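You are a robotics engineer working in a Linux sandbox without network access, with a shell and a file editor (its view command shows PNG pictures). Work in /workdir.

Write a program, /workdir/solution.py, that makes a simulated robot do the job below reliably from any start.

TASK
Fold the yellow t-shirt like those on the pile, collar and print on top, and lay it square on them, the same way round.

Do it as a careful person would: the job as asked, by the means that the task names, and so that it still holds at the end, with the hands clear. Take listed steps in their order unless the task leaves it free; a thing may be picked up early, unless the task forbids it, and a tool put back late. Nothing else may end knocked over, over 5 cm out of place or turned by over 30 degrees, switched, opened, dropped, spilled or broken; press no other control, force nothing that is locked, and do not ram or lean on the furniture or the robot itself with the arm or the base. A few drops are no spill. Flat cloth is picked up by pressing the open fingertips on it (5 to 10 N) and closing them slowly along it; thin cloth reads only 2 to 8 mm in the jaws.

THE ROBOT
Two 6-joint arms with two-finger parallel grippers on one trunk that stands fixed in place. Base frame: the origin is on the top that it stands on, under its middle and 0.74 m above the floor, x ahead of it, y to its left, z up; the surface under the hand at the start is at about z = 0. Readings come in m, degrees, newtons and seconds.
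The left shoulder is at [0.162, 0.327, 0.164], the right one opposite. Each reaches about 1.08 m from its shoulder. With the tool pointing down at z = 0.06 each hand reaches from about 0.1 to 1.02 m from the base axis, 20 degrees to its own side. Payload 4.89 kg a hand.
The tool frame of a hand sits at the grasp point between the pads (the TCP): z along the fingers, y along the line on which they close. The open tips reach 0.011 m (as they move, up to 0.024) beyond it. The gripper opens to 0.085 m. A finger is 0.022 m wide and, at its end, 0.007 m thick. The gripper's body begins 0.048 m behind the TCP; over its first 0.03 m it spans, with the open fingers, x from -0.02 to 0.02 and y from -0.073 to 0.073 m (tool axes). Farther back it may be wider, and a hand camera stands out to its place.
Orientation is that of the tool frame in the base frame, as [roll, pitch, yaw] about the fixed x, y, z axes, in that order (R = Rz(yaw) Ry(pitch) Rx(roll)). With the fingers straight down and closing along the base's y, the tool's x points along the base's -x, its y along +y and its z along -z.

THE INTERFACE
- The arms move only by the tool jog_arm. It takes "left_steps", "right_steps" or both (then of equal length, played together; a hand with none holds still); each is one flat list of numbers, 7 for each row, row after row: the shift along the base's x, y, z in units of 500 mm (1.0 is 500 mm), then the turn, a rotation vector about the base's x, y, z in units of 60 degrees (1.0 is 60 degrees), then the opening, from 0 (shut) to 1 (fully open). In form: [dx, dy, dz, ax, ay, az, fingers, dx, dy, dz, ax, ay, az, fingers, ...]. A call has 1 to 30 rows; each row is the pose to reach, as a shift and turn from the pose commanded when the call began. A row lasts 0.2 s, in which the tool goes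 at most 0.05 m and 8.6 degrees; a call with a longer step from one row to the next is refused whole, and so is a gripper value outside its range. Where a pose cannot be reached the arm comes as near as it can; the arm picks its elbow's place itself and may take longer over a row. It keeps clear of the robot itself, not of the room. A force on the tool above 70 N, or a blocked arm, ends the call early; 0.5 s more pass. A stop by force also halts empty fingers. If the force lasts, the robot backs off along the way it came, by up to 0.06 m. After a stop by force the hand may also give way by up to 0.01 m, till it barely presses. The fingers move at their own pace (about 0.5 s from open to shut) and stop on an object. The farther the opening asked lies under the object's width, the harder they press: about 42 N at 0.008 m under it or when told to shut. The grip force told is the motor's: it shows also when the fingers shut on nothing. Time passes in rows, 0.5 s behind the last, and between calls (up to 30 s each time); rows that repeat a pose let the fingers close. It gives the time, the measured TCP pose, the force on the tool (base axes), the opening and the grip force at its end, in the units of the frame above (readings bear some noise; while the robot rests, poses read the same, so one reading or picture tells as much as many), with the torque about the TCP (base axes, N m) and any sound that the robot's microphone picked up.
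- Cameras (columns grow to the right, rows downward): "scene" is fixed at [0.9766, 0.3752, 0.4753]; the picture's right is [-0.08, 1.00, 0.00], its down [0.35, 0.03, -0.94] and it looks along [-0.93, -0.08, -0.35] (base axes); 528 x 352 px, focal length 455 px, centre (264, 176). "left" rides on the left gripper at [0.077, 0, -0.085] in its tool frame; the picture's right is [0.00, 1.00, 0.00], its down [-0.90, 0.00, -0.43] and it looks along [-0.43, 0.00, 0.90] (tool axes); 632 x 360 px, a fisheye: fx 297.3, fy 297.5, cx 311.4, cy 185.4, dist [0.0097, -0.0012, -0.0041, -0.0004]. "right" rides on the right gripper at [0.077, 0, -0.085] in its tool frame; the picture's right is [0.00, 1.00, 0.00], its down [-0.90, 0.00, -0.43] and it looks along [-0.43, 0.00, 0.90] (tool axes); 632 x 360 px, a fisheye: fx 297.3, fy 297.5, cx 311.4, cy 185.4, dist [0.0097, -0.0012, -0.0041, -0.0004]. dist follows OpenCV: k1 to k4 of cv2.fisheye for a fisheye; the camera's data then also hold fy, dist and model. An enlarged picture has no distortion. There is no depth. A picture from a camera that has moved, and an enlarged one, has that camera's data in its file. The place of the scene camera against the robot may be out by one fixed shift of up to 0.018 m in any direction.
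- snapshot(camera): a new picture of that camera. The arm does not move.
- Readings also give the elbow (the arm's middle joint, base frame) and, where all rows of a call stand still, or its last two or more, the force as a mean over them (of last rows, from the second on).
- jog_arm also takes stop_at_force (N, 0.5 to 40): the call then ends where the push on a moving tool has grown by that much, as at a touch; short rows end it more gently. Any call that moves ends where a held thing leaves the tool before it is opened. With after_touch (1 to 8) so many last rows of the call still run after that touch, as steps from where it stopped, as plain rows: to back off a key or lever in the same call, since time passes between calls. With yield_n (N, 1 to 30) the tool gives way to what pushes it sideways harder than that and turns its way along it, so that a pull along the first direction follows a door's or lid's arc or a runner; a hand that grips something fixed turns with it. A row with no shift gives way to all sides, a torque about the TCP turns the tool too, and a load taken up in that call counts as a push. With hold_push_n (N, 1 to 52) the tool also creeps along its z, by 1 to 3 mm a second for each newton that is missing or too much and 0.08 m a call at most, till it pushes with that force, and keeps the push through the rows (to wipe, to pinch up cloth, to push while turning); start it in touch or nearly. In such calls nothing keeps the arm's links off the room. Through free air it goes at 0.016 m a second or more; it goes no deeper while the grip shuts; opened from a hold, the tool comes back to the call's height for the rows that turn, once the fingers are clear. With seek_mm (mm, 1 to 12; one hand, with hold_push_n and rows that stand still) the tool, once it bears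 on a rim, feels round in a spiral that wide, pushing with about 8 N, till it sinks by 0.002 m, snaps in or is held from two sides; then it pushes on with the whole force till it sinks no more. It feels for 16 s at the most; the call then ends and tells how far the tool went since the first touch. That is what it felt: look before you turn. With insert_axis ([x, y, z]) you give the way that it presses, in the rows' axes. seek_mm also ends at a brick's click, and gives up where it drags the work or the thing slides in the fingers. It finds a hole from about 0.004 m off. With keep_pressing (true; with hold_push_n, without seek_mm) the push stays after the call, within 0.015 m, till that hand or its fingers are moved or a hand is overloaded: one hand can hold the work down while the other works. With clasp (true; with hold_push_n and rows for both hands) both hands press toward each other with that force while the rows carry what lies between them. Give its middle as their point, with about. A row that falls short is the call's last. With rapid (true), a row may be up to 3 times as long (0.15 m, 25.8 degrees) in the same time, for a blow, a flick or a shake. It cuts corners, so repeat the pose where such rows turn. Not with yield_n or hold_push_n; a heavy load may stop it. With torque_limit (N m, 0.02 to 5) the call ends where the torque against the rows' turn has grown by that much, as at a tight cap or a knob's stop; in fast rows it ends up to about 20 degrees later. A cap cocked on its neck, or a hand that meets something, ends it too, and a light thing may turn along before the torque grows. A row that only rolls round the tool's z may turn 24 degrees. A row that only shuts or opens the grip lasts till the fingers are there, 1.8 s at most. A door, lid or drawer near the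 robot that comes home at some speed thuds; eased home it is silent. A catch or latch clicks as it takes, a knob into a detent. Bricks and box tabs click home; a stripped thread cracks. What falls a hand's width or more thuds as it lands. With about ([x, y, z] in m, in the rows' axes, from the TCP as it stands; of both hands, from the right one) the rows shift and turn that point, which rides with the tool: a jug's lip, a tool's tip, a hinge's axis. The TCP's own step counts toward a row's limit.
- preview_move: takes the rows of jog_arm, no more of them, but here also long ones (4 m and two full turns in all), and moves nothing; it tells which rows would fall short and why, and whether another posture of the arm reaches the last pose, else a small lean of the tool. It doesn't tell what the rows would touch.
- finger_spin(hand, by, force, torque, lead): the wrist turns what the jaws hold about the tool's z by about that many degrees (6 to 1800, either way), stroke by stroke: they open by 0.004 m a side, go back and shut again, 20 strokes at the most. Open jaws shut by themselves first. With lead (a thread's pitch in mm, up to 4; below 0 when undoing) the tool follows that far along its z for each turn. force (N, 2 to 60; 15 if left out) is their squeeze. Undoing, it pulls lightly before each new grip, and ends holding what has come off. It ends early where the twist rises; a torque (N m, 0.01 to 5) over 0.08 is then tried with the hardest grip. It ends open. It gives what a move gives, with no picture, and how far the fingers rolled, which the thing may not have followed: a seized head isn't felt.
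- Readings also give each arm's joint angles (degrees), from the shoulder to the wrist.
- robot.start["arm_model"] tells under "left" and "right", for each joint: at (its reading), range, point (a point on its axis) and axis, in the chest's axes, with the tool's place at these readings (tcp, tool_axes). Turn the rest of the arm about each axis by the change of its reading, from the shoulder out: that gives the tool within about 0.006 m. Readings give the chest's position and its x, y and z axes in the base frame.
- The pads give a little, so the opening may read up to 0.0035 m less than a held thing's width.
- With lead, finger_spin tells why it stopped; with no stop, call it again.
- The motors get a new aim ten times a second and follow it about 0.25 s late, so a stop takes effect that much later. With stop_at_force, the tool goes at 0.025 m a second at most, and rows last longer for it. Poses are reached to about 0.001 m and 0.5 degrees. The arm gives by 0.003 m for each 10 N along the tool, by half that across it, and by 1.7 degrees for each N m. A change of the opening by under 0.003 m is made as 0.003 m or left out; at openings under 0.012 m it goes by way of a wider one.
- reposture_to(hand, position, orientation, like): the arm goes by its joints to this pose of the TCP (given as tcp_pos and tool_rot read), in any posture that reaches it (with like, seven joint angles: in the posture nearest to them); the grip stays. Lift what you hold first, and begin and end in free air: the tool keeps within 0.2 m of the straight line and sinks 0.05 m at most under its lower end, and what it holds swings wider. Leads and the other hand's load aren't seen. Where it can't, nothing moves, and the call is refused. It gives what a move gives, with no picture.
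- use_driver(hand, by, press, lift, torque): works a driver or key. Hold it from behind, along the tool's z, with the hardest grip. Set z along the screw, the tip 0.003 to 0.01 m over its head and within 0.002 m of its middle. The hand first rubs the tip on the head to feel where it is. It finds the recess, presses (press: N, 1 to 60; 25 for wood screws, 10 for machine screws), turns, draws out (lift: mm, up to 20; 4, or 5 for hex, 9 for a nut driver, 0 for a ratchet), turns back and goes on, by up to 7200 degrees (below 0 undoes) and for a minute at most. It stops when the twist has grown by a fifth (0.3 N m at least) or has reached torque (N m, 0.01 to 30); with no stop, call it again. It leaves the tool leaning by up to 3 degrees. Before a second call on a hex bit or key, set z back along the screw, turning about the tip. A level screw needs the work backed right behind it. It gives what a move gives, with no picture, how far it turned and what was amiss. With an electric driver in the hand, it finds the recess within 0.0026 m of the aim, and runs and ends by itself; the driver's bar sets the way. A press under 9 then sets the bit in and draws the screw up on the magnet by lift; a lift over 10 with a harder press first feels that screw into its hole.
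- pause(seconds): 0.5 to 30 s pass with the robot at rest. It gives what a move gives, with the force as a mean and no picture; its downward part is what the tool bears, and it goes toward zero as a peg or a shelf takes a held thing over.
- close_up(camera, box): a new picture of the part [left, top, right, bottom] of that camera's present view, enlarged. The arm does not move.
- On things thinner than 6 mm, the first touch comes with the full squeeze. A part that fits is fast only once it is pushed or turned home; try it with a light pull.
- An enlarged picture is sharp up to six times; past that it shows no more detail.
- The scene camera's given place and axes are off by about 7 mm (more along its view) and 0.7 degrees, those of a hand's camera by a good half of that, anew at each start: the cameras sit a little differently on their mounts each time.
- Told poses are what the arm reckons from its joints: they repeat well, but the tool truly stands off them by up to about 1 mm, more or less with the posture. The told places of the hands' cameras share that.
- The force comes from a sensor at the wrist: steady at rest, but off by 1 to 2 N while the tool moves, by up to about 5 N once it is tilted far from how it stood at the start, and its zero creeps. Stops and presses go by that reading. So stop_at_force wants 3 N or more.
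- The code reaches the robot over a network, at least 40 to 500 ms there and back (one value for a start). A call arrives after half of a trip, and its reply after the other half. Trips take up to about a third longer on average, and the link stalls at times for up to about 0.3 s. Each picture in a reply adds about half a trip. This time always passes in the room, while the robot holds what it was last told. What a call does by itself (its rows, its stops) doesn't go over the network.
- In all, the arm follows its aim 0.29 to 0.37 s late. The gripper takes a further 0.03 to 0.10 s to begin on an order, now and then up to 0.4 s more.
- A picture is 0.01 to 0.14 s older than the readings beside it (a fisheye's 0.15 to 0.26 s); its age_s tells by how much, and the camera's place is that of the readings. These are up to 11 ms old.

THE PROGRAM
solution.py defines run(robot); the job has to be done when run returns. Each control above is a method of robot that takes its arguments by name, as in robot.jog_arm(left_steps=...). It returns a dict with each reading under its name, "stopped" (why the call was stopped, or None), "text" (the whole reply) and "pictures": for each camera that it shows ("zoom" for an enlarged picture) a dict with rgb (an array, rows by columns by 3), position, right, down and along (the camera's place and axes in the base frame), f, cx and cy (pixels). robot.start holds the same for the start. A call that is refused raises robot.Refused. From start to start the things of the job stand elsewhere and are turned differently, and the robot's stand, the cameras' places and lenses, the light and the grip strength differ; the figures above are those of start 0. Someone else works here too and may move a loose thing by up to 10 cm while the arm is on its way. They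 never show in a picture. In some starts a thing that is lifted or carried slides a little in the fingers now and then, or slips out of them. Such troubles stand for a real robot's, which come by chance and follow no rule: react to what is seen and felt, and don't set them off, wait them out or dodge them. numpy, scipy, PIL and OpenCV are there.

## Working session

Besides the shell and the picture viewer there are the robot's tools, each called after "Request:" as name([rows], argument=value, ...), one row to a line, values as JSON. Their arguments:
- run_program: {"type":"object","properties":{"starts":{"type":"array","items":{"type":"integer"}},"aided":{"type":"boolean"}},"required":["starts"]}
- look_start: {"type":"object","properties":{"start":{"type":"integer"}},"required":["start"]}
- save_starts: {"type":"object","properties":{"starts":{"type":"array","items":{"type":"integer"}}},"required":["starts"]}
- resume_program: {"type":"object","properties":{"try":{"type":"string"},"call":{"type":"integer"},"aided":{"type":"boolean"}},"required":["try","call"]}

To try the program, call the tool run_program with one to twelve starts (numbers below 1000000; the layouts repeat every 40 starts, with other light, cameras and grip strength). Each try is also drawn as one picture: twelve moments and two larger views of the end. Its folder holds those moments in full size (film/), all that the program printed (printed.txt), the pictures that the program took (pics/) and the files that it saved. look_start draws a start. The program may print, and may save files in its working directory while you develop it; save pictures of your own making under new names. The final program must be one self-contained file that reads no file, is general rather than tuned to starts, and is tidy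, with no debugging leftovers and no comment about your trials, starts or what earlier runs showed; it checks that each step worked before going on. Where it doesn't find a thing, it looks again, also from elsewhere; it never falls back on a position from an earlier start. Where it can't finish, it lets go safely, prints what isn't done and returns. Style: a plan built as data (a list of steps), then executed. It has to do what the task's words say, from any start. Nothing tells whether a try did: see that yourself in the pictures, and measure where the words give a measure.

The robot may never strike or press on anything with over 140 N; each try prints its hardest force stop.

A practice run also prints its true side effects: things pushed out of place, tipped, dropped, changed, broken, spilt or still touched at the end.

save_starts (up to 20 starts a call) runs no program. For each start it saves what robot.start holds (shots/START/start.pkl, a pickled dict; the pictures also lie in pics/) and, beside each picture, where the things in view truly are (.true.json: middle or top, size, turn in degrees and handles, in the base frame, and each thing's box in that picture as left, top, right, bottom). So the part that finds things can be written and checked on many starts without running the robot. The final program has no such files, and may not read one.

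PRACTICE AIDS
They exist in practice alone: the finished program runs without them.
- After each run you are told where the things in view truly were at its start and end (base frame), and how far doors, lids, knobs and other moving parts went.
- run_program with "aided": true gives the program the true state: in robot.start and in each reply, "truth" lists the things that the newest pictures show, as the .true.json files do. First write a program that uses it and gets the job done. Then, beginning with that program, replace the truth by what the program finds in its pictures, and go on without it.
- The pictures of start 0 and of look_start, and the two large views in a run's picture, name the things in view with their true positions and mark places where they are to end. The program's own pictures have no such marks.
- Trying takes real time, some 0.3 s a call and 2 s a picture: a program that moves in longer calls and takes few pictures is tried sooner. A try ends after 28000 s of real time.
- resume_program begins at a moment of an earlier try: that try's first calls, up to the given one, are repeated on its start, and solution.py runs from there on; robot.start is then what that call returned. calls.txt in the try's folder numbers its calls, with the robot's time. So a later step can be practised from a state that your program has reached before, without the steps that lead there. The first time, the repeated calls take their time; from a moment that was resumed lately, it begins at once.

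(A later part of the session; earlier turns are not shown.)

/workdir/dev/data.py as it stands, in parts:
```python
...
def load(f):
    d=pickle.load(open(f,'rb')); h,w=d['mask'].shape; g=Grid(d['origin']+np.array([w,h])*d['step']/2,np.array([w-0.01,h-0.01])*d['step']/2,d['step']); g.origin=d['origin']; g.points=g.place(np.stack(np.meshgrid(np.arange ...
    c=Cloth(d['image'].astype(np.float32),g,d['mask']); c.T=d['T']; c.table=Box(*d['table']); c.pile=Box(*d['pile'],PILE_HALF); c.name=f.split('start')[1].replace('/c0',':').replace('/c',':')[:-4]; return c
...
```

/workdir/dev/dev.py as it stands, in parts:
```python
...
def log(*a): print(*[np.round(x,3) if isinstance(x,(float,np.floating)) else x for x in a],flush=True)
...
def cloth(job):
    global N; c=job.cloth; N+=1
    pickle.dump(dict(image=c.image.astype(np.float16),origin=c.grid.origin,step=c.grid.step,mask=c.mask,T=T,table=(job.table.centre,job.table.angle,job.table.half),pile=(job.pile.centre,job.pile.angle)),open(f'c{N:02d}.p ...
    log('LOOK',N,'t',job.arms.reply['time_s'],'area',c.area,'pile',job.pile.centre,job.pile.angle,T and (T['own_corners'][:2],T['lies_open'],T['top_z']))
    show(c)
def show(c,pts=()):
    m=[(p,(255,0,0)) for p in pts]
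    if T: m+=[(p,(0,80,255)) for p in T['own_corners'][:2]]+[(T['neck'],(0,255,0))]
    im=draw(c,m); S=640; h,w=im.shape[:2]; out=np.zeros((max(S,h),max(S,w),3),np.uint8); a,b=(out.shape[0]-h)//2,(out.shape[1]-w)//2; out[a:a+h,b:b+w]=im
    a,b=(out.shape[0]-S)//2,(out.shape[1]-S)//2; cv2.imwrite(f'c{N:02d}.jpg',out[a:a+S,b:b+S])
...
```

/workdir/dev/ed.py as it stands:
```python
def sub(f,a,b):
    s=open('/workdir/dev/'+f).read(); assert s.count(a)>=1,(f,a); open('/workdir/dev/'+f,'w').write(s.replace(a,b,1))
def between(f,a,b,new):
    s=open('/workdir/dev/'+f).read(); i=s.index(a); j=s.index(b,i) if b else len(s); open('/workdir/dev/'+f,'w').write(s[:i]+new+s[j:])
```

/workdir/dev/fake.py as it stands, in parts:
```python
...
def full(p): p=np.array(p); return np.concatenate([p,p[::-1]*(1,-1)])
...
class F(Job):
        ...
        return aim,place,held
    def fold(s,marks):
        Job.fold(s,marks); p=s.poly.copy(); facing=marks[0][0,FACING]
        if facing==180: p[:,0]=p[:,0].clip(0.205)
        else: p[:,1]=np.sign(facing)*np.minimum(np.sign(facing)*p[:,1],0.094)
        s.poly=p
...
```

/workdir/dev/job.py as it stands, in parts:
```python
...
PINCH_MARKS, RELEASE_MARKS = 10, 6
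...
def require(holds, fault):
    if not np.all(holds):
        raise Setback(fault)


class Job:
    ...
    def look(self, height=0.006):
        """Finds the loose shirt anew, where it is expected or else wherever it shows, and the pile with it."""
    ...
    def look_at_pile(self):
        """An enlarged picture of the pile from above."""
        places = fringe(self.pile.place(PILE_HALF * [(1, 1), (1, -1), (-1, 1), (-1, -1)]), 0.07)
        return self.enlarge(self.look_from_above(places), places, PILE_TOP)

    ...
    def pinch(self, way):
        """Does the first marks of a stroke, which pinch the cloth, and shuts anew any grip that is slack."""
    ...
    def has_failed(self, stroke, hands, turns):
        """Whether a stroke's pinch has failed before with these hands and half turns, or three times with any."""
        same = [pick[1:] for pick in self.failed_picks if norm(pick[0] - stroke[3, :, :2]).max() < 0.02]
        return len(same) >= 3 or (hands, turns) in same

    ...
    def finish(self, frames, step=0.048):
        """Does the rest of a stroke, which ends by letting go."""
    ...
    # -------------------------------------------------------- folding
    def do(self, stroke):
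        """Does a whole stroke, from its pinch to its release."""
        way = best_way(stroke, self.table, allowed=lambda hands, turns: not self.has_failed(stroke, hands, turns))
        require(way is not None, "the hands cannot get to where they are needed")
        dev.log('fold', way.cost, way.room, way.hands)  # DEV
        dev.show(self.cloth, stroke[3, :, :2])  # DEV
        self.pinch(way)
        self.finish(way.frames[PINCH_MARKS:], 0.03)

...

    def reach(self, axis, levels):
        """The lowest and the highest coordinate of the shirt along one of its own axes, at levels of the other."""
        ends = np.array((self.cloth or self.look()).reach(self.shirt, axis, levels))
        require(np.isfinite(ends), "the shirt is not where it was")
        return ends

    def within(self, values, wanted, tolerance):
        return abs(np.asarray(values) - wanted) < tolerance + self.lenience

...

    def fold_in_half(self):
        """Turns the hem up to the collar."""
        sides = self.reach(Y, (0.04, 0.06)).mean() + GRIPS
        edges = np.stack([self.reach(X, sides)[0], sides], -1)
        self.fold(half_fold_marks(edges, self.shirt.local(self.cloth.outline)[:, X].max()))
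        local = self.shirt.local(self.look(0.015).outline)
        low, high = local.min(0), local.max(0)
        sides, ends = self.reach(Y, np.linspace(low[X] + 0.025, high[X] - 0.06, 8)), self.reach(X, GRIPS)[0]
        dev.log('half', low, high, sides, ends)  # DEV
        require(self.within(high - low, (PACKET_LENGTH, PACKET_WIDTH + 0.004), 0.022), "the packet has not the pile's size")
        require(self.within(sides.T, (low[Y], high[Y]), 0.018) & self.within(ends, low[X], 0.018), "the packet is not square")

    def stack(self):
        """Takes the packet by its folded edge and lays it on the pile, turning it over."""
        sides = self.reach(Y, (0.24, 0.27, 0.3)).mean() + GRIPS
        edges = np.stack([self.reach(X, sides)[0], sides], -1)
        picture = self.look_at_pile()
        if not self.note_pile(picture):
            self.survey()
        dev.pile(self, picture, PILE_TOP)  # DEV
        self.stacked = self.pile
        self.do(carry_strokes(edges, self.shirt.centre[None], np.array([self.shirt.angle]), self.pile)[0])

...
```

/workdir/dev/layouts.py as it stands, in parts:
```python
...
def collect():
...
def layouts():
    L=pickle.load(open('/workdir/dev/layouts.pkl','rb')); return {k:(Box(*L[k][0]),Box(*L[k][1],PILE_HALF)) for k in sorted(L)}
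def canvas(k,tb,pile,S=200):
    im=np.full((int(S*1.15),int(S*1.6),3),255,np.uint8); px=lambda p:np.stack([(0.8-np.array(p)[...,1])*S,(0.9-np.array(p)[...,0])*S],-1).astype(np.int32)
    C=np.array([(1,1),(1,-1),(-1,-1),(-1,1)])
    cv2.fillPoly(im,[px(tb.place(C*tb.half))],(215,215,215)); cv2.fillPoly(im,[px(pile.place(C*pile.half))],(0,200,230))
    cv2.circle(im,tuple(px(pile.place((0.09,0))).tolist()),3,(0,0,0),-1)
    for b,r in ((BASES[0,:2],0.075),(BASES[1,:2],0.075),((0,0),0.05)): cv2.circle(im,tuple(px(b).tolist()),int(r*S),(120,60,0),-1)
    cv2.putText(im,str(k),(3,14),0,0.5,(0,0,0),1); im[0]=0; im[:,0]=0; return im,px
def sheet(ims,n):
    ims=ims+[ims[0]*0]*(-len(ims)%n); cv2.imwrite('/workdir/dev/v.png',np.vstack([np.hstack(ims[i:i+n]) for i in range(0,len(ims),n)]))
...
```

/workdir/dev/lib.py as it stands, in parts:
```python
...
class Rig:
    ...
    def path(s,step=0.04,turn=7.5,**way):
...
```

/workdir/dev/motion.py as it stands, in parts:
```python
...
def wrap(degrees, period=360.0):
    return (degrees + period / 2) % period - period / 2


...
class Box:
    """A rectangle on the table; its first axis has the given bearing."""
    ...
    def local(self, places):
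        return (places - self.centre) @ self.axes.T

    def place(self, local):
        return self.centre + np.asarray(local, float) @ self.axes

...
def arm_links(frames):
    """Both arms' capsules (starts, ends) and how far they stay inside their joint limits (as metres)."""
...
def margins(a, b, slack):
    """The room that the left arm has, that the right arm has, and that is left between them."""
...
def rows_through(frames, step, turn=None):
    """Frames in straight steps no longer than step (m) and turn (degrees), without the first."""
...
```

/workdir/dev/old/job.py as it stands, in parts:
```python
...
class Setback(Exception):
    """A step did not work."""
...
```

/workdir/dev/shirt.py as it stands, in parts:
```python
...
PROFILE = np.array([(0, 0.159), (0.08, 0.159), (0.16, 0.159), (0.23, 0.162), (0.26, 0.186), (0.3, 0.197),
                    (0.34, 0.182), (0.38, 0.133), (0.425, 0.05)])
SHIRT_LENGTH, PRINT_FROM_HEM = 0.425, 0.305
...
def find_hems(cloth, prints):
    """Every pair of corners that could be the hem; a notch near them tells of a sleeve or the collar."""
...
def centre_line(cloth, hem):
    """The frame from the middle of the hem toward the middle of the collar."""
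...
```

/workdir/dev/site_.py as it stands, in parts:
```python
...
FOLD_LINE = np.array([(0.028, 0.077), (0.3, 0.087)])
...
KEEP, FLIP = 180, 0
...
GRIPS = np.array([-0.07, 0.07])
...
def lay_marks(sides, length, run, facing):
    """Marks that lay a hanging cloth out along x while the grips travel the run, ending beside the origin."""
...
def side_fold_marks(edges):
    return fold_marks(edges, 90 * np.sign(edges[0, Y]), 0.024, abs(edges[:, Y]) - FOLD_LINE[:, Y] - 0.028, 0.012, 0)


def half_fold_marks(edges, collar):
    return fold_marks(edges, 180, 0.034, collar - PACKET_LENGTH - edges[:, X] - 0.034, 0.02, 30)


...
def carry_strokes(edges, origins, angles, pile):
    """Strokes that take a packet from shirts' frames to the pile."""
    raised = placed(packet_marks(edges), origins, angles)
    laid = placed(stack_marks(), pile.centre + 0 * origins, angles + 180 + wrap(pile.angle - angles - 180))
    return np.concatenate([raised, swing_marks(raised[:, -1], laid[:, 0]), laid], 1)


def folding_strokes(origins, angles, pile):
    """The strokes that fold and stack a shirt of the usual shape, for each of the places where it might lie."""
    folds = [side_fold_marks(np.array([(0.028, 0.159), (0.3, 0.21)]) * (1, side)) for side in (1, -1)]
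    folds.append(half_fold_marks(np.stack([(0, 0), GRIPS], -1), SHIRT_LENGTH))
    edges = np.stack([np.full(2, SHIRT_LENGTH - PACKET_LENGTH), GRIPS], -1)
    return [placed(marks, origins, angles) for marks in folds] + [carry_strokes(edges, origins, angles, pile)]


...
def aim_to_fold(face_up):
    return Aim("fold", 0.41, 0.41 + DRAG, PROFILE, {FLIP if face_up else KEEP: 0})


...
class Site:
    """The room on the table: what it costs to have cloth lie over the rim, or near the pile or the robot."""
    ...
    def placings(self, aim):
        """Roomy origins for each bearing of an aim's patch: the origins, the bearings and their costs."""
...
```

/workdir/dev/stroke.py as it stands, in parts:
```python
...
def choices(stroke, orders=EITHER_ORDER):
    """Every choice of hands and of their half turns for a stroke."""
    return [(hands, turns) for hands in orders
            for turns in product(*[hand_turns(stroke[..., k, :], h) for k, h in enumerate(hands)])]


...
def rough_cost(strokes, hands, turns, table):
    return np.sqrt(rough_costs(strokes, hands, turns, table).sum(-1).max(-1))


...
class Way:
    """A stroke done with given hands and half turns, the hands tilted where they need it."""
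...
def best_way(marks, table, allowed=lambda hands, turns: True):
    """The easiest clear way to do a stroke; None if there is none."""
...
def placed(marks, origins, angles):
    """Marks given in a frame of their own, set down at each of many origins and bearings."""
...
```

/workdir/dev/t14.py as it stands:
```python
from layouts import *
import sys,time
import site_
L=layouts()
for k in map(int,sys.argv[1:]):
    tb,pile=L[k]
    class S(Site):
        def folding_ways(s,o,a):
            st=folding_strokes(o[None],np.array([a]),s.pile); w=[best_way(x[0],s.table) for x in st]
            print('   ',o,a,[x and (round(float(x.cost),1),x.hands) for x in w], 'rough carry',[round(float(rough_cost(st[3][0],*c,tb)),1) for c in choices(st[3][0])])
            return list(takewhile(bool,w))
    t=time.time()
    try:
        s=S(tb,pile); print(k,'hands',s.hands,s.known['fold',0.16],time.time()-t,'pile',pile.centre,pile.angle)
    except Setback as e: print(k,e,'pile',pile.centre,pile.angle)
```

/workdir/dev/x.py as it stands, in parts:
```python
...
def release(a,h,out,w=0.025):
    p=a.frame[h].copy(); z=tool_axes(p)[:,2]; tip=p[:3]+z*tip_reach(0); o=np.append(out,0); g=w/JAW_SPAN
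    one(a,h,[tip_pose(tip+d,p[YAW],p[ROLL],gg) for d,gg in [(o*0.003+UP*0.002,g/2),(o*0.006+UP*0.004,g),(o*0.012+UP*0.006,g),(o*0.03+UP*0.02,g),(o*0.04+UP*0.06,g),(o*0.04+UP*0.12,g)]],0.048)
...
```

View /workdir/dev/v.png

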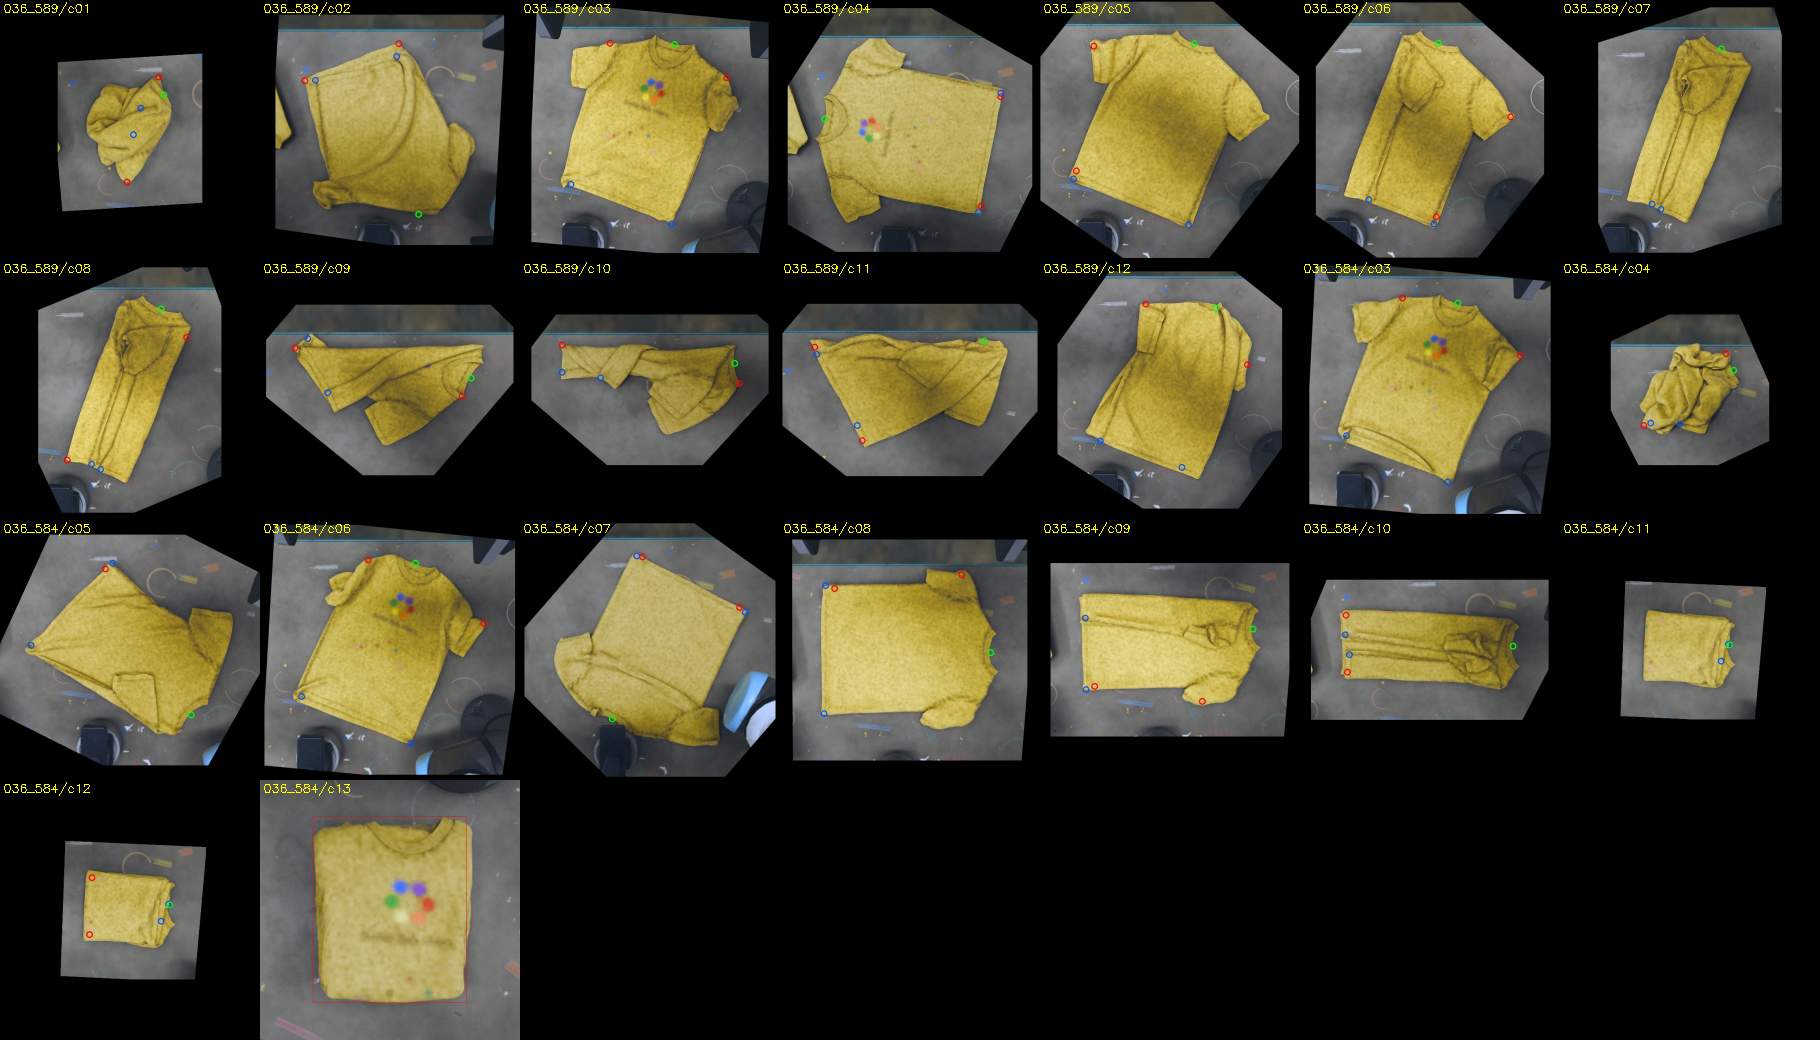

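```bash
cd /workdir/dev; cat layouts.py; cat > t27.py <<'EOF'
from data import *
import sys
for run,flat,strip in (('036_start589',5,7),('029_start542',10,12)):
    f=load(f'/workdir/runs/{run}/c{flat:02d}.pkl'); c=load(f'/workdir/runs/{run}/c{strip:02d}.pkl')
    sh=centre_line(f,max(find_hems(f,[]),key=lambda h:h.likeness)); print(run,sh.centre,sh.angle)
    for nominal in (1,0):
      for ds,w in ((0,1),(0.01,1),(-0.01,1),(0,0.88),(-0.01,0.88)):
        sides=np.array(c.reach(sh,Y,(0.04,0.06))).mean()*(1-nominal)+GRIPS*w+ds; e=np.stack([c.reach(sh,X,sides)[0]*(1-nominal),sides],-1)
        st=placed(half_fold_marks(e,0.425),sh.centre[None],np.array([sh.angle]))[0]
        out=[]
        for ch in choices(st):
            r=rough_cost(st,*ch,c.table)
            if r<13: W=Way(st,*ch,c.table); rows=rows_through(W.frames,0.04); m=margins(*arm_links(rows)); out.append((ch[0],round(float(r),1),round(float(W.cost),1),m.min(0),int(m.min(1).argmin())))
        print(nominal,ds,w,e.ravel(),*out)
EOF
python3 t27.py; python3 - <<'EOF'
import sys; sys.path.insert(0,'/workdir/dev')
from layouts import *
L=layouts(); ims=[]
for k in (2,23,30,19,21,22):
    im,px=canvas(k,*L[k],300); ims.append(im)
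sheet(ims,3)
EOF
```

```text
import glob,pickle,re
from job import *
def collect():
    L={}
    for f in sorted(glob.glob('/workdir/runs/02[2-9]_*/c01.pkl')):
        k=int(f.split('start')[1].split('/')[0])%40; d=pickle.load(open(f,'rb')); L[k]=(d['table'],d['pile'])
    for f in sorted(glob.glob('/workdir/runs/021_*/cal.pkl')):
        k=int(f.split('start')[1].split('/')[0])%40
        if k in L: continue
        M,tb=pickle.load(open(f,'rb')); P,T=pickle.load(open(f.replace('cal','survey'),'rb'))
        for i,p in enumerate(P):
            pile=find_pile(Picture(p,i%2).from_above(M,WIDE_GRID,PILE_TOP),WIDE_GRID,tb,None)
            if pile: L[k]=((tb.centre,tb.angle,tb.half),(pile.centre,pile.angle)); break
    pickle.dump(L,open('/workdir/dev/layouts.pkl','wb'))
def layouts():
    L=pickle.load(open('/workdir/dev/layouts.pkl','rb')); return {k:(Box(*L[k][0]),Box(*L[k][1],PILE_HALF)) for k in sorted(L)}
def canvas(k,tb,pile,S=200):
    im=np.full((int(S*1.15),int(S*1.6),3),255,np.uint8); px=lambda p:np.stack([(0.8-np.array(p)[...,1])*S,(0.9-np.array(p)[...,0])*S],-1).astype(np.int32)
    C=np.array([(1,1),(1,-1),(-1,-1),(-1,1)])
    cv2.fillPoly(im,[px(tb.place(C*tb.half))],(215,215,215)); cv2.fillPoly(im,[px(pile.place(C*pile.half))],(0,200,230))
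    cv2.circle(im,tuple(px(pile.place((0.09,0))).tolist()),3,(0,0,0),-1)
    for b,r in ((BASES[0,:2],0.075),(BASES[1,:2],0.075),((0,0),0.05)): cv2.circle(im,tuple(px(b).tolist()),int(r*S),(120,60,0),-1)
    cv2.putText(im,str(k),(3,14),0,0.5,(0,0,0),1); im[0]=0; im[:,0]=0; return im,px
def sheet(ims,n):
    ims=ims+[ims[0]*0]*(-len(ims)%n); cv2.imwrite('/workdir/dev/v.png',np.vstack([np.hstack(ims[i:i+n]) for i in range(0,len(ims),n)]))
if __name__=='__main__':
    collect(); sheet([canvas(k,*v,170)[0] for k,v in layouts().items()],7)
036_start589 [ 0.078 -0.069] -22.01420099532131
1 0 1 [-0.   -0.07 -0.    0.07] ((0, 1), 7.0, 114.0, array([-0.039, -0.03 , -0.106]), 32) ((0, 1), 6.4, 114.0, array([-0.046, -0.002, -0.103]), 69) ((0, 1), 7.0, 113.9, array([ 0.002, -0.029, -0.105]), 4) ((0, 1), 6.4, 114.0, array([-0.044, -0.026, -0.107]), 42) ((1, 0), 3.1, 1.7, array([0.007, 0.006, 0.015]), 4) ((1, 0), 3.1, 105.2, array([ 0.003, -0.001, -0.022]), 7) ((1, 0), 1.9, 1.1, array([0.007, 0.022, 0.02 ]), 4) ((1, 0), 1.9, 1.2, array([0.007, 0.022, 0.014]), 4)
1 0.01 1 [-0.   -0.06  0.    0.08] ((0, 1), 6.9, 114.0, array([-0.038, -0.029, -0.106]), 32) ((0, 1), 6.2, 113.6, array([-0.033,  0.003, -0.1  ]), 37) ((0, 1), 6.9, 114.0, array([-0.004, -0.026, -0.105]), 4) ((0, 1), 6.2, 114.0, array([-0.038, -0.025, -0.108]), 48) ((1, 0), 2.7, 1.5, array([0.012, 0.005, 0.015]), 4) ((1, 0), 2.7, 104.7, array([ 0.006, -0.   , -0.02 ]), 11) ((1, 0), 1.2, 0.6, array([0.011, 0.015, 0.02 ]), 4) ((1, 0), 1.2, 0.8, array([0.011, 0.018, 0.015]), 4)
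1 -0.01 1 [-0.   -0.08 -0.    0.06] ((0, 1), 7.1, 114.0, array([-0.041, -0.03 , -0.106]), 32) ((0, 1), 6.6, 113.1, array([-0.048, -0.008, -0.094]), 40) ((0, 1), 7.1, 113.8, array([-0.024, -0.013, -0.102]), 6) ((0, 1), 6.6, 113.8, array([-0.049, -0.03 , -0.107]), 49) ((1, 0), 3.4, 102.2, array([0.   , 0.006, 0.015]), 4) ((1, 0), 3.4, 105.5, array([ 0.   ,  0.003, -0.025]), 12) ((1, 0), 2.5, 101.8, array([0.   , 0.015, 0.023]), 4) ((1, 0), 2.5, 101.9, array([0.   , 0.017, 0.015]), 4)
1 0 0.88 [-0.    -0.062 -0.     0.062] ((0, 1), 7.5, 113.8, array([-0.038, -0.027, -0.108]), 42) ((0, 1), 7.1, 113.8, array([-0.025, -0.009, -0.105]), 76) ((0, 1), 7.5, 113.7, array([-0.003, -0.03 , -0.108]), 32) ((0, 1), 7.1, 113.7, array([-0.028, -0.029, -0.107]), 33) ((1, 0), 3.4, 102.3, array([0.001, 0.005, 0.009]), 4) ((1, 0), 3.6, 106.6, array([ 0.001, -0.004, -0.036]), 13) ((1, 0), 2.4, 101.7, array([0.001, 0.017, 0.018]), 4) ((1, 0), 2.4, 101.9, array([0.001, 0.014, 0.014]), 4)
1 -0.01 0.88 [-0.    -0.072 -0.     0.052] ((0, 1), 7.6, 113.9, array([-0.04 , -0.029, -0.106]), 34) ((0, 1), 7.4, 113.6, array([-0.027, -0.015, -0.106]), 57) ((0, 1), 7.6, 113.7, array([ 0.003, -0.03 , -0.108]), 32) ((0, 1), 7.4, 112.7, array([-0.033, -0.034, -0.1  ]), 17) ((1, 0), 3.8, 102.9, array([-0.005,  0.006,  0.006]), 4) ((1, 0), 4.0, 107.0, array([-0.005, -0.002, -0.038]), 11) ((1, 0), 3.0, 102.3, array([-0.005,  0.021,  0.018]), 4) ((1, 0), 3.0, 102.5, array([-0.005,  0.014,  0.012]), 4)
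0 0 1 [-0.011 -0.072 -0.014  0.068] ((0, 1), 7.0, 114.2, array([-0.048, -0.043, -0.108]), 32) ((0, 1), 6.6, 113.7, array([-0.056, -0.006, -0.094]), 37) ((0, 1), 7.0, 113.8, array([-0.006, -0.042, -0.104]), 4) ((0, 1), 6.6, 113.9, array([-0.054, -0.014, -0.108]), 43) ((1, 0), 4.2, 103.0, array([-0.004, -0.   ,  0.015]), 4) ((1, 0), 4.2, 105.5, array([-0.004, -0.001, -0.022]), 8) ((1, 0), 3.0, 102.3, array([-0.004,  0.018,  0.02 ]), 4) ((1, 0), 3.0, 102.4, array([-0.004,  0.019,  0.015]), 4)
0 0.01 1 [-0.01  -0.062 -0.008  0.078] ((0, 1), 7.0, 113.8, array([-0.047, -0.037, -0.098]), 18) ((0, 1), 6.3, 113.8, array([-0.041, -0.003, -0.103]), 88) ((0, 1), 7.0, 113.9, array([-0.011, -0.034, -0.105]), 4) ((0, 1), 6.3, 114.0, array([-0.047, -0.003, -0.108]), 54) ((1, 0), 3.4, 102.3, array([ 0.007, -0.001,  0.015]), 4) ((1, 0), 3.4, 104.8, array([ 0.002, -0.003, -0.018]), 9) ((1, 0), 1.9, 1.1, array([0.007, 0.014, 0.02 ]), 4) ((1, 0), 1.9, 1.5, array([0.005, 0.014, 0.014]), 4)
0 -0.01 1 [-0.011 -0.082 -0.012  0.058] ((0, 1), 7.1, 113.8, array([-0.007, -0.02 , -0.102]), 22) ((0, 1), 6.9, 114.0, array([-0.045, -0.011, -0.102]), 51) ((0, 1), 7.1, 113.7, array([ 0.001, -0.042, -0.103]), 4) ((0, 1), 6.9, 113.8, array([ 0.01 , -0.02 , -0.107]), 43) ((1, 0), 4.6, 103.4, array([-0.01 ,  0.001,  0.014]), 4) ((1, 0), 4.6, 106.0, array([-0.01 , -0.002, -0.025]), 12) ((1, 0), 3.6, 102.9, array([-0.01 ,  0.017,  0.023]), 4) ((1, 0), 3.6, 103.0, array([-0.01 ,  0.015,  0.014]), 4)
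0 0 0.88 [-0.01  -0.063 -0.013  0.06 ] ((0, 1), 7.6, 114.1, array([-0.047, -0.039, -0.108]), 38) ((0, 1), 7.4, 113.7, array([-0.034, -0.013, -0.101]), 36) ((0, 1), 7.6, 114.1, array([-0.01 , -0.042, -0.107]), 35) ((0, 1), 7.4, 112.8, array([-0.003, -0.012, -0.095]), 34) ((1, 0), 4.5, 103.5, array([-0.009, -0.   ,  0.01 ]), 4) ((1, 0), 4.7, 107.0, array([-0.009, -0.008, -0.036]), 12) ((1, 0), 3.5, 102.8, array([-0.009,  0.015,  0.018]), 4) ((1, 0), 3.5, 103.1, array([-0.009,  0.016,  0.015]), 4)
0 -0.01 0.88 [-0.011 -0.073 -0.01   0.05 ] ((0, 1), 7.6, 113.6, array([-0.049, -0.038, -0.105]), 34) ((0, 1), 7.6, 113.7, array([-0.034, -0.024, -0.105]), 36) ((0, 1), 7.6, 113.7, array([-0.005, -0.039, -0.108]), 34) ((0, 1), 7.6, 113.4, array([-0.043, -0.024, -0.107]), 18) ((1, 0), 4.9, 103.9, array([-0.013, -0.   ,  0.007]), 4) ((1, 0), 5.0, 107.3, array([-0.014, -0.004, -0.038]), 10) ((1, 0), 3.9, 103.2, array([-0.013,  0.02 ,  0.018]), 4) ((1, 0), 3.9, 103.4, array([-0.013,  0.014,  0.013]), 4)
029_start542 [ 0.08 -0.08] -22.54662239150859
1 0 1 [-0.   -0.07 -0.    0.07] ((0, 1), 7.1, 114.0, array([-0.037, -0.024, -0.106]), 32) ((0, 1), 6.6, 113.1, array([-0.044, -0.003, -0.095]), 37) ((0, 1), 7.1, 113.9, array([ 0.011, -0.024, -0.105]), 4) ((0, 1), 6.6, 113.8, array([ 0.01 , -0.023, -0.107]), 49) ((1, 0), 2.9, 1.5, array([0.006, 0.009, 0.013]), 4) ((1, 0), 2.9, 105.4, array([ 0.004,  0.001, -0.025]), 12) ((1, 0), 1.9, 1.1, array([0.006, 0.015, 0.02 ]), 4) ((1, 0), 1.9, 1.3, array([0.006, 0.016, 0.015]), 4)
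1 0.01 1 [-0.   -0.06 -0.    0.08] ((0, 1), 7.0, 114.0, array([-0.035, -0.024, -0.106]), 32) ((0, 1), 6.4, 113.6, array([-0.032,  0.002, -0.1  ]), 37) ((0, 1), 7.0, 114.0, array([ 0.005, -0.022, -0.106]), 4) ((0, 1), 6.4, 113.9, array([-0.05 , -0.02 , -0.108]), 42) ((1, 0), 2.6, 1.2, array([0.012, 0.008, 0.014]), 4) ((1, 0), 2.6, 105.1, array([ 0.006, -0.002, -0.022]), 12) ((1, 0), 1.3, 0.7, array([0.011, 0.021, 0.02 ]), 4) ((1, 0), 1.3, 0.9, array([0.01 , 0.021, 0.015]), 4)
1 -0.01 1 [-0.   -0.08 -0.    0.06] ((0, 1), 7.2, 113.8, array([-0.005, -0.012, -0.102]), 22) ((0, 1), 6.8, 113.5, array([-0.048, -0.008, -0.099]), 38) ((0, 1), 7.2, 113.5, array([-0.021, -0.012, -0.102]), 6) ((0, 1), 6.8, 113.7, array([ 0.012, -0.028, -0.106]), 46) ((1, 0), 3.3, 102.0, array([0.001, 0.01 , 0.014]), 4) ((1, 0), 3.3, 105.7, array([ 0.   ,  0.001, -0.028]), 12) ((1, 0), 2.5, 101.7, array([0.001, 0.015, 0.02 ]), 4) ((1, 0), 2.5, 101.9, array([0.001, 0.014, 0.014]), 4)
1 0 0.88 [-0.    -0.062 -0.     0.062] ((0, 1), 7.7, 113.9, array([-0.035, -0.022, -0.107]), 42) ((0, 1), 7.3, 113.6, array([-0.032, -0.006, -0.1  ]), 36) ((0, 1), 7.7, 114.1, array([ 0.006, -0.024, -0.108]), 32) ((0, 1), 7.3, 113.7, array([-0.039, -0.027, -0.108]), 55) ((1, 0), 3.3, 102.3, array([0.002, 0.008, 0.006]), 4) ((1, 0), 3.5, 106.8, array([ 0.001, -0.001, -0.038]), 11) ((1, 0), 2.4, 101.7, array([0.002, 0.02 , 0.018]), 4) ((1, 0), 2.4, 101.9, array([0.002, 0.014, 0.012]), 4)
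1 -0.01 0.88 [-0.    -0.072 -0.     0.052] ((0, 1), 7.7, 113.9, array([-0.023, -0.016, -0.107]), 31) ((0, 1), 7.5, 113.8, array([-0.026, -0.014, -0.106]), 56) ((0, 1), 7.7, 113.7, array([ 0.004, -0.023, -0.108]), 32) ((0, 1), 7.5, 113.6, array([-0.045, -0.031, -0.108]), 55) ((1, 0), 3.6, 103.0, array([-0.004,  0.006,  0.003]), 4) ((1, 0), 3.8, 107.3, array([-0.005, -0.001, -0.041]), 11) ((1, 0), 2.9, 102.2, array([-0.004,  0.014,  0.02 ]), 4) ((1, 0), 2.9, 102.5, array([-0.004,  0.011,  0.009]), 4)
0 0 1 [-0.014 -0.067 -0.014  0.073] ((0, 1), 7.2, 113.8, array([-0.009, -0.016, -0.102]), 18) ((0, 1), 6.7, 113.5, array([-0.055, -0.01 , -0.098]), 37) ((0, 1), 7.2, 113.9, array([-0.002, -0.037, -0.105]), 4) ((0, 1), 6.7, 113.8, array([ 0.011, -0.013, -0.107]), 45) ((1, 0), 4.1, 102.8, array([-0.003,  0.   ,  0.015]), 4) ((1, 0), 4.1, 105.5, array([-0.003, -0.003, -0.023]), 13) ((1, 0), 2.8, 102.1, array([-0.003,  0.018,  0.026]), 4) ((1, 0), 2.8, 102.3, array([-0.003,  0.019,  0.015]), 4)
0 0.01 1 [-0.014 -0.057 -0.013  0.083] ((0, 1), 7.1, 113.8, array([-0.046, -0.037, -0.098]), 18) ((0, 1), 6.4, 113.5, array([-0.042, -0.004, -0.097]), 52) ((0, 1), 7.1, 113.9, array([-0.008, -0.035, -0.105]), 4) ((0, 1), 6.4, 113.8, array([ 0.012, -0.005, -0.108]), 45) ((1, 0), 3.6, 102.3, array([ 0.005, -0.   ,  0.016]), 4) ((1, 0), 3.6, 105.0, array([ 0.004, -0.003, -0.021]), 10) ((1, 0), 2.0, 1.3, array([0.005, 0.015, 0.02 ]), 4) ((1, 0), 2.1, 1.6, array([0.004, 0.015, 0.014]), 4)
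0 -0.01 1 [-0.014 -0.077 -0.014  0.063] ((0, 1), 7.2, 114.1, array([-0.049, -0.037, -0.106]), 32) ((0, 1), 7.0, 113.8, array([-0.035, -0.013, -0.102]), 37) ((0, 1), 7.2, 114.1, array([ 0.005, -0.038, -0.107]), 49) ((0, 1), 7.0, 113.7, array([-0.   , -0.035, -0.106]), 48) ((1, 0), 4.5, 103.2, array([-0.009,  0.003,  0.015]), 4) ((1, 0), 4.5, 106.0, array([-0.009, -0.001, -0.026]), 12) ((1, 0), 3.4, 102.8, array([-0.009,  0.016,  0.02 ]), 4) ((1, 0), 3.5, 102.9, array([-0.009,  0.017,  0.015]), 4)
0 0 0.88 [-0.014 -0.059 -0.014  0.065] ((0, 1), 7.7, 114.1, array([-0.046, -0.035, -0.108]), 42) ((0, 1), 7.5, 113.9, array([-0.033, -0.018, -0.105]), 60) ((0, 1), 7.7, 114.1, array([-0.007, -0.038, -0.108]), 32) ((0, 1), 7.5, 113.2, array([-0.074, -0.011, -0.099]), 27) ((1, 0), 4.5, 103.4, array([-0.008,  0.   ,  0.008]), 4) ((1, 0), 4.6, 107.0, array([-0.008, -0.008, -0.036]), 13) ((1, 0), 3.4, 102.7, array([-0.008,  0.016,  0.018]), 4) ((1, 0), 3.4, 102.9, array([-0.008,  0.015,  0.014]), 4)
0 -0.01 0.88 [-0.014 -0.069 -0.014  0.055] ((0, 1), 7.7, 114.1, array([-0.048, -0.037, -0.107]), 24) ((0, 1), 7.7, 113.7, array([-0.035, -0.024, -0.105]), 57) ((0, 1), 7.7, 113.9, array([-0.015, -0.023, -0.105]), 65) ((0, 1), 7.7, 113.7, array([-0.006, -0.039, -0.108]), 43) ((1, 0), 4.9, 104.0, array([-0.014,  0.001,  0.004]), 4) ((1, 0), 5.0, 107.5, array([-0.014, -0.006, -0.039]), 12) ((1, 0), 4.0, 103.3, array([-0.014,  0.018,  0.017]), 4) ((1, 0), 4.0, 103.6, array([-0.014,  0.013,  0.011]), 4)
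```

View /workdir/dev/v.png

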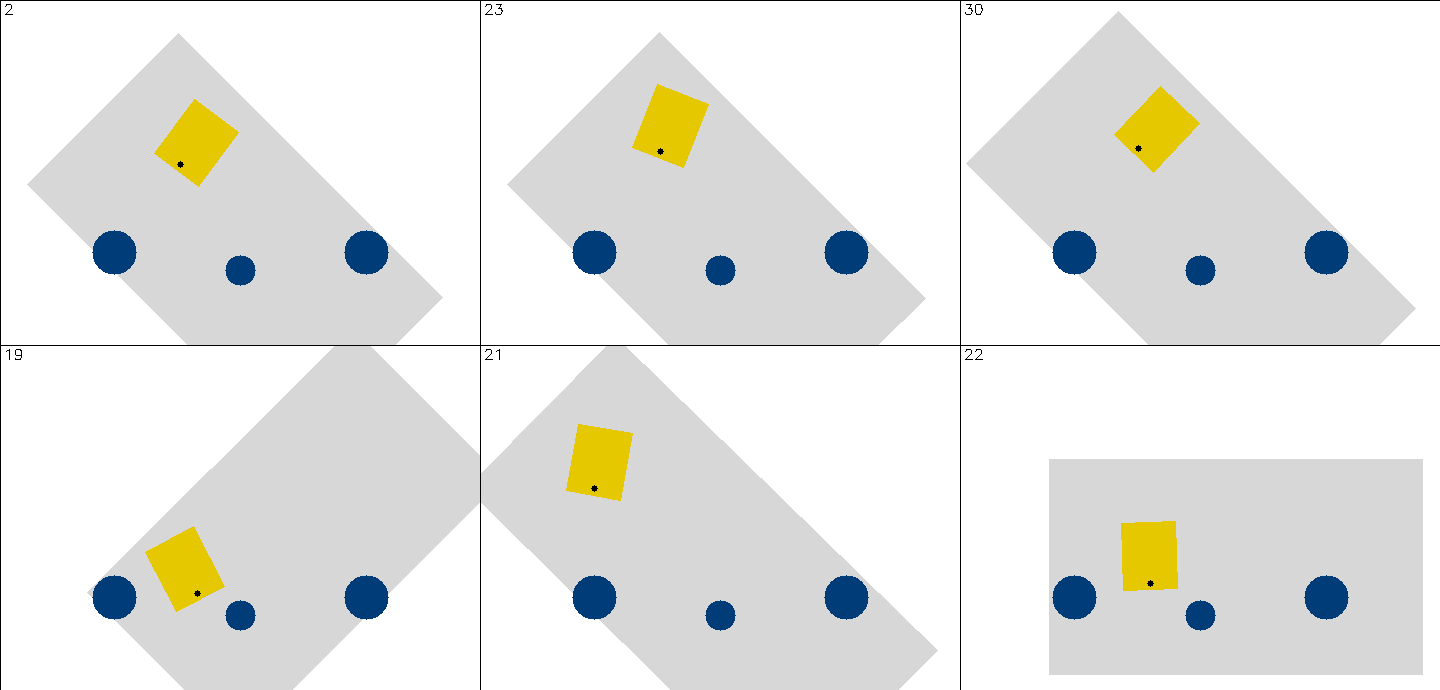

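```bash
cd /workdir/dev; python3 - <<'EOF'
from ed import *
sub('site_.py','folds.append(half_fold_marks(np.stack([(0, 0), GRIPS], -1), SHIRT_LENGTH))','folds.append(half_fold_marks(np.stack([np.full(2, -0.012), GRIPS], -1), SHIRT_LENGTH))')
between('job.py','    def do(self','    def reach(','''    def do(self, strokes):
        """Does the first of these strokes that the hands can do, from its pinch to its release."""
        for stroke in strokes:
            way = best_way(stroke, self.table, allowed=lambda hands, turns: not self.has_failed(stroke, hands, turns))
            if way:
                dev.log('fold', way.cost, way.room, way.hands)  # DEV
                dev.show(self.cloth, stroke[3, :, :2])  # DEV
                self.pinch(way)
                return self.finish(way.frames[PINCH_MARKS:], 0.03)
        raise Setback("the hands cannot get to where they are needed")

    def fold(self, folds):
        self.do(placed(marks, self.shirt.centre[None], np.array([self.shirt.angle]))[0] for marks in folds)

''')
between('job.py','    def within(','    def fold_in_half','''    def near_edges(self, levels):
        """Pairs of places on the near end of the folded shirt, about its middle at these levels: the best one first."""
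        middle = self.reach(Y, levels).mean()
        return [np.stack([self.reach(X, sides)[0], sides], -1) for sides in middle + GRIPS + np.c_[[0, 0.008, -0.008]]]

    def within(self, values, wanted, tolerance):
        return abs(np.asarray(values) - wanted) < tolerance + self.lenience

    def fold_side(self, side):
        """Turns one side of the shirt in, by the hem's corner and the sleeve."""
        levels = np.append(self.reach(X, side * 0.125)[0] + (0.028, 0.04, 0.055), np.arange(0.29, 0.34, 0.005))
        edges = np.stack([levels, self.reach(Y, levels)[int(side > 0)]], -1)
        sleeve = 3 + abs(edges[3:, Y]).argmax()
        self.fold(side_fold_marks(edges[[corner, sleeve]]) for corner in range(3))
        levels = np.arange(0.03, 0.37, 0.02)
        edge = side * self.reach(Y, levels)[int(side > 0)]
        dev.log('side', edge)  # DEV
        require(self.within(edge, np.interp(levels, *FOLD_LINE.T) + 0.005, 0.016), "the fold is not where it belongs")

''')
between('job.py','''        sides = self.reach(Y, (0.04, 0.06)).mean() + GRIPS''','''        local = self.shirt.local(self.look(0.015)''','''        hems = self.near_edges((0.04, 0.06))
        collar = self.shirt.local(self.cloth.outline)[:, X].max()
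        self.fold(half_fold_marks(edges, collar) for edges in hems)
''')
between('job.py','''        sides = self.reach(Y, (0.24, 0.27, 0.3)).mean() + GRIPS''','''        picture = self.look_at_pile()''','''        folded = self.near_edges((0.24, 0.27, 0.3))
''')
sub('job.py','''        self.do(carry_strokes(edges, self.shirt.centre[None], np.array([self.shirt.angle]), self.pile)[0])''','''        self.do(carry_strokes(edges, self.shirt.centre[None], np.array([self.shirt.angle]), self.pile)[0] for edges in folded)''')
sub('fake.py','''    def fold(s,marks):
        Job.fold(s,marks);''','''    def fold(s,folds):
        folds=list(folds); marks=folds[0]; Job.fold(s,folds);''')
sub('fake.py',"p[:,1]=np.sign(facing)*np.minimum(np.sign(facing)*p[:,1],0.094)","p[:,1]=np.sign(facing)*np.minimum(np.sign(facing)*p[:,1],0.081+p[:,0]*0.036)")
sub('layouts.py',"'/workdir/runs/02[2-9]_*/c01.pkl'","'/workdir/runs/0[23][2-9]_*/c01.pkl'")
EOF
python3 -c "
from layouts import *
collect(); print(list(layouts()))"; export OMP_NUM_THREADS=1 OPENBLAS_NUM_THREADS=1; python3 t14.py 2 23 30 | cut -c1-230
```

```text
[0, 1, 2, 3, 4, 5, 6, 7, 8, 9, 10, 11, 12, 13, 14, 15, 16, 17, 18, 19, 20, 21, 22, 23, 24, 25, 26, 27, 28, 29, 30, 31, 32, 33, 34, 35, 36, 37, 38, 39]
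    [-0.1    0.065] -30.0 [None, None, None, None] rough carry [8.3, 6.8, 8.3, 6.8, 5.4, 5.5, 3.7, 3.8]
    [-0.055  0.11 ] -45.0 [(1.5, (0, 1)), None, None, None] rough carry [9.5, 7.1, 9.5, 7.1, 3.5, 3.5, 9.0, 9.0]
2 there is no room on the table to fold the shirt pile [0.425 0.148] 143.32632915152072
    [0.17  0.215] -75.0 [(0.1, (0, 1)), (0.1, (0, 1)), (2.2, (0, 1)), (1.3, (1, 0))] rough carry [8.8, 1.5, 8.8, 1.3, 10.3, 10.3, 2.2, 2.2]
    [0.2   0.215] -75.0 [(0.1, (0, 1)), (0.1, (0, 1)), (2.0, (0, 1)), (1.2, (1, 0))] rough carry [8.5, 1.5, 8.5, 1.3, 9.8, 9.8, 2.2, 2.2]
    [0.215 0.245] -82.5 [(0.1, (0, 1)), (1.5, (0, 1)), None, (1.3, (1, 0))] rough carry [10.0, 1.5, 10.0, 1.3, 2.2, 2.2, 12.1, 12.1]
    [0.26  0.125] -105.0 [(0.8, (0, 1)), (0.1, (0, 1)), (1.0, (1, 0)), (1.5, (1, 0))] rough carry [5.3, 10.8, 4.3, 10.7, 2.2, 2.2, 12.1, 12.1]
23 hands (1, 0) (array([[0.17 , 0.215],
       [0.26 , 0.125],
       [0.2  , 0.215]]), array([ -75., -105.,  -75.]), array([5.933, 7.865, 7.064])) 42.090983152389526 pile [0.48  0.168] 158.39540968649197
    [0.17  0.215] -75.0 [(0.1, (0, 1)), (0.1, (0, 1)), (2.2, (0, 1)), (1.1, (1, 0))] rough carry [2.3, 6.8, 2.2, 6.7, 2.0, 2.0, 8.2, 8.2]
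    [0.215 0.17 ] -82.5 [(0.3, (0, 1)), (0.1, (0, 1)), (0.8, (1, 0)), (1.1, (1, 0))] rough carry [2.3, 6.8, 2.2, 6.7, 2.0, 2.0, 8.2, 8.2]
    [0.185 0.2  ] -67.5 [(0.1, (0, 1)), (0.4, (0, 1)), (1.7, (0, 1)), (1.0, (1, 0))] rough carry [7.2, 2.3, 7.2, 2.2, 2.0, 2.0, 8.2, 8.2]
    [0.2  0.17] -75.0 [(0.2, (0, 1)), (0.4, (0, 1)), (0.6, (1, 0)), (1.0, (1, 0))] rough carry [7.8, 2.3, 7.8, 2.2, 2.0, 2.0, 8.2, 8.2]
30 hands (1, 0) (array([[0.2  , 0.17 ],
       [0.215, 0.17 ],
       [0.185, 0.2  ],
       [0.17 , 0.215]]), array([-75. , -82.5, -67.5, -75. ]), array([6.33 , 6.443, 7.337, 6.143])) 33.03296232223511 pile [0.47  0.146] 136.5037865367978
```

```bash
cd /workdir/dev; cat > t28.py <<'EOF'
from layouts import *
import sys
L=layouts(); ims=[]
P=np.concatenate([PROFILE,PROFILE[::-1]*(1,-1)])
for k in (2,23,30):
    tb,pile=L[k]; s=Site.__new__(Site)
    Site.folding_places=lambda s:((0,0,np.zeros(1)),0)
    s=Site(tb,pile); s.known={}
    o,a,c=s.placings(aim_to_fold(False))
    for rng in ((-130,-50),(-50,20),(20,100),(100,230)):
        im,px=canvas(k,tb,pile,270); sel=np.flatnonzero((wrap(a-rng[0]-180)+180)<rng[1]-rng[0]); sel=sel[np.argsort(c[sel])]; i=sel[0]
        cv2.polylines(im,[px(Box(o[i],a[i]).place(P))],True,(0,0,255),1); cv2.putText(im,f'{o[i]} {a[i]} c{c[i]:.1f}',(30,14),0,0.45,(0,0,0),1); ims.append(im)
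        st=folding_strokes(o[[i]],a[[i]],pile); lay=placed(lay_marks((0.144,-0.144),0.41,0.5,KEEP),o[[i]],a[[i]])
        print(k,o[i],a[i],round(c[i],1),[(lambda w:w and (round(float(w.cost),1),w.hands))(best_way(x[0],tb)) for x in [lay]+st])
sheet(ims,4)
EOF
python3 t28.py
```

```text
2 [-0.055 -0.07 ] -127.5 2.3 [None, None, None, None, None]
2 [0.035 0.095] -45.0 3.8 [None, None, None, None, (0.8, (1, 0))]
2 [ 0.08  -0.205] 90.0 4.5 [None, (1.4, (1, 0)), (0.6, (1, 0)), None, None]
2 [-0.055 -0.325] 135.0 2.0 [None, (2.2, (1, 0)), (1.0, (1, 0)), None, None]
23 [0.155 0.185] -67.5 1.8 [None, (0.1, (0, 1)), (1.3, (0, 1)), (2.2, (0, 1)), (1.2, (1, 0))]
23 [0.05  0.005] -22.5 3.5 [(1.2, (0, 1)), None, None, None, (1.2, (1, 0))]
23 [ 0.065 -0.28 ] 52.5 2.8 [None, (0.3, (1, 0)), (0.5, (1, 0)), None, (1.3, (1, 0))]
23 [-0.055 -0.325] 135.0 2.0 [None, (2.2, (1, 0)), (0.9, (1, 0)), None, None]
30 [0.155 0.2  ] -67.5 2.1 [None, (0.1, (0, 1)), (0.6, (0, 1)), (2.2, (0, 1)), (1.0, (1, 0))]
30 [0.2   0.395] 15.0 3.4 [None, None, (0.3, (1, 0)), None, (1.1, (1, 0))]
30 [0.2   0.365] 22.5 2.9 [None, None, (0.3, (1, 0)), None, (1.1, (1, 0))]
30 [-0.055 -0.325] 135.0 2.0 [None, (2.2, (1, 0)), (0.9, (1, 0)), None, None]
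```

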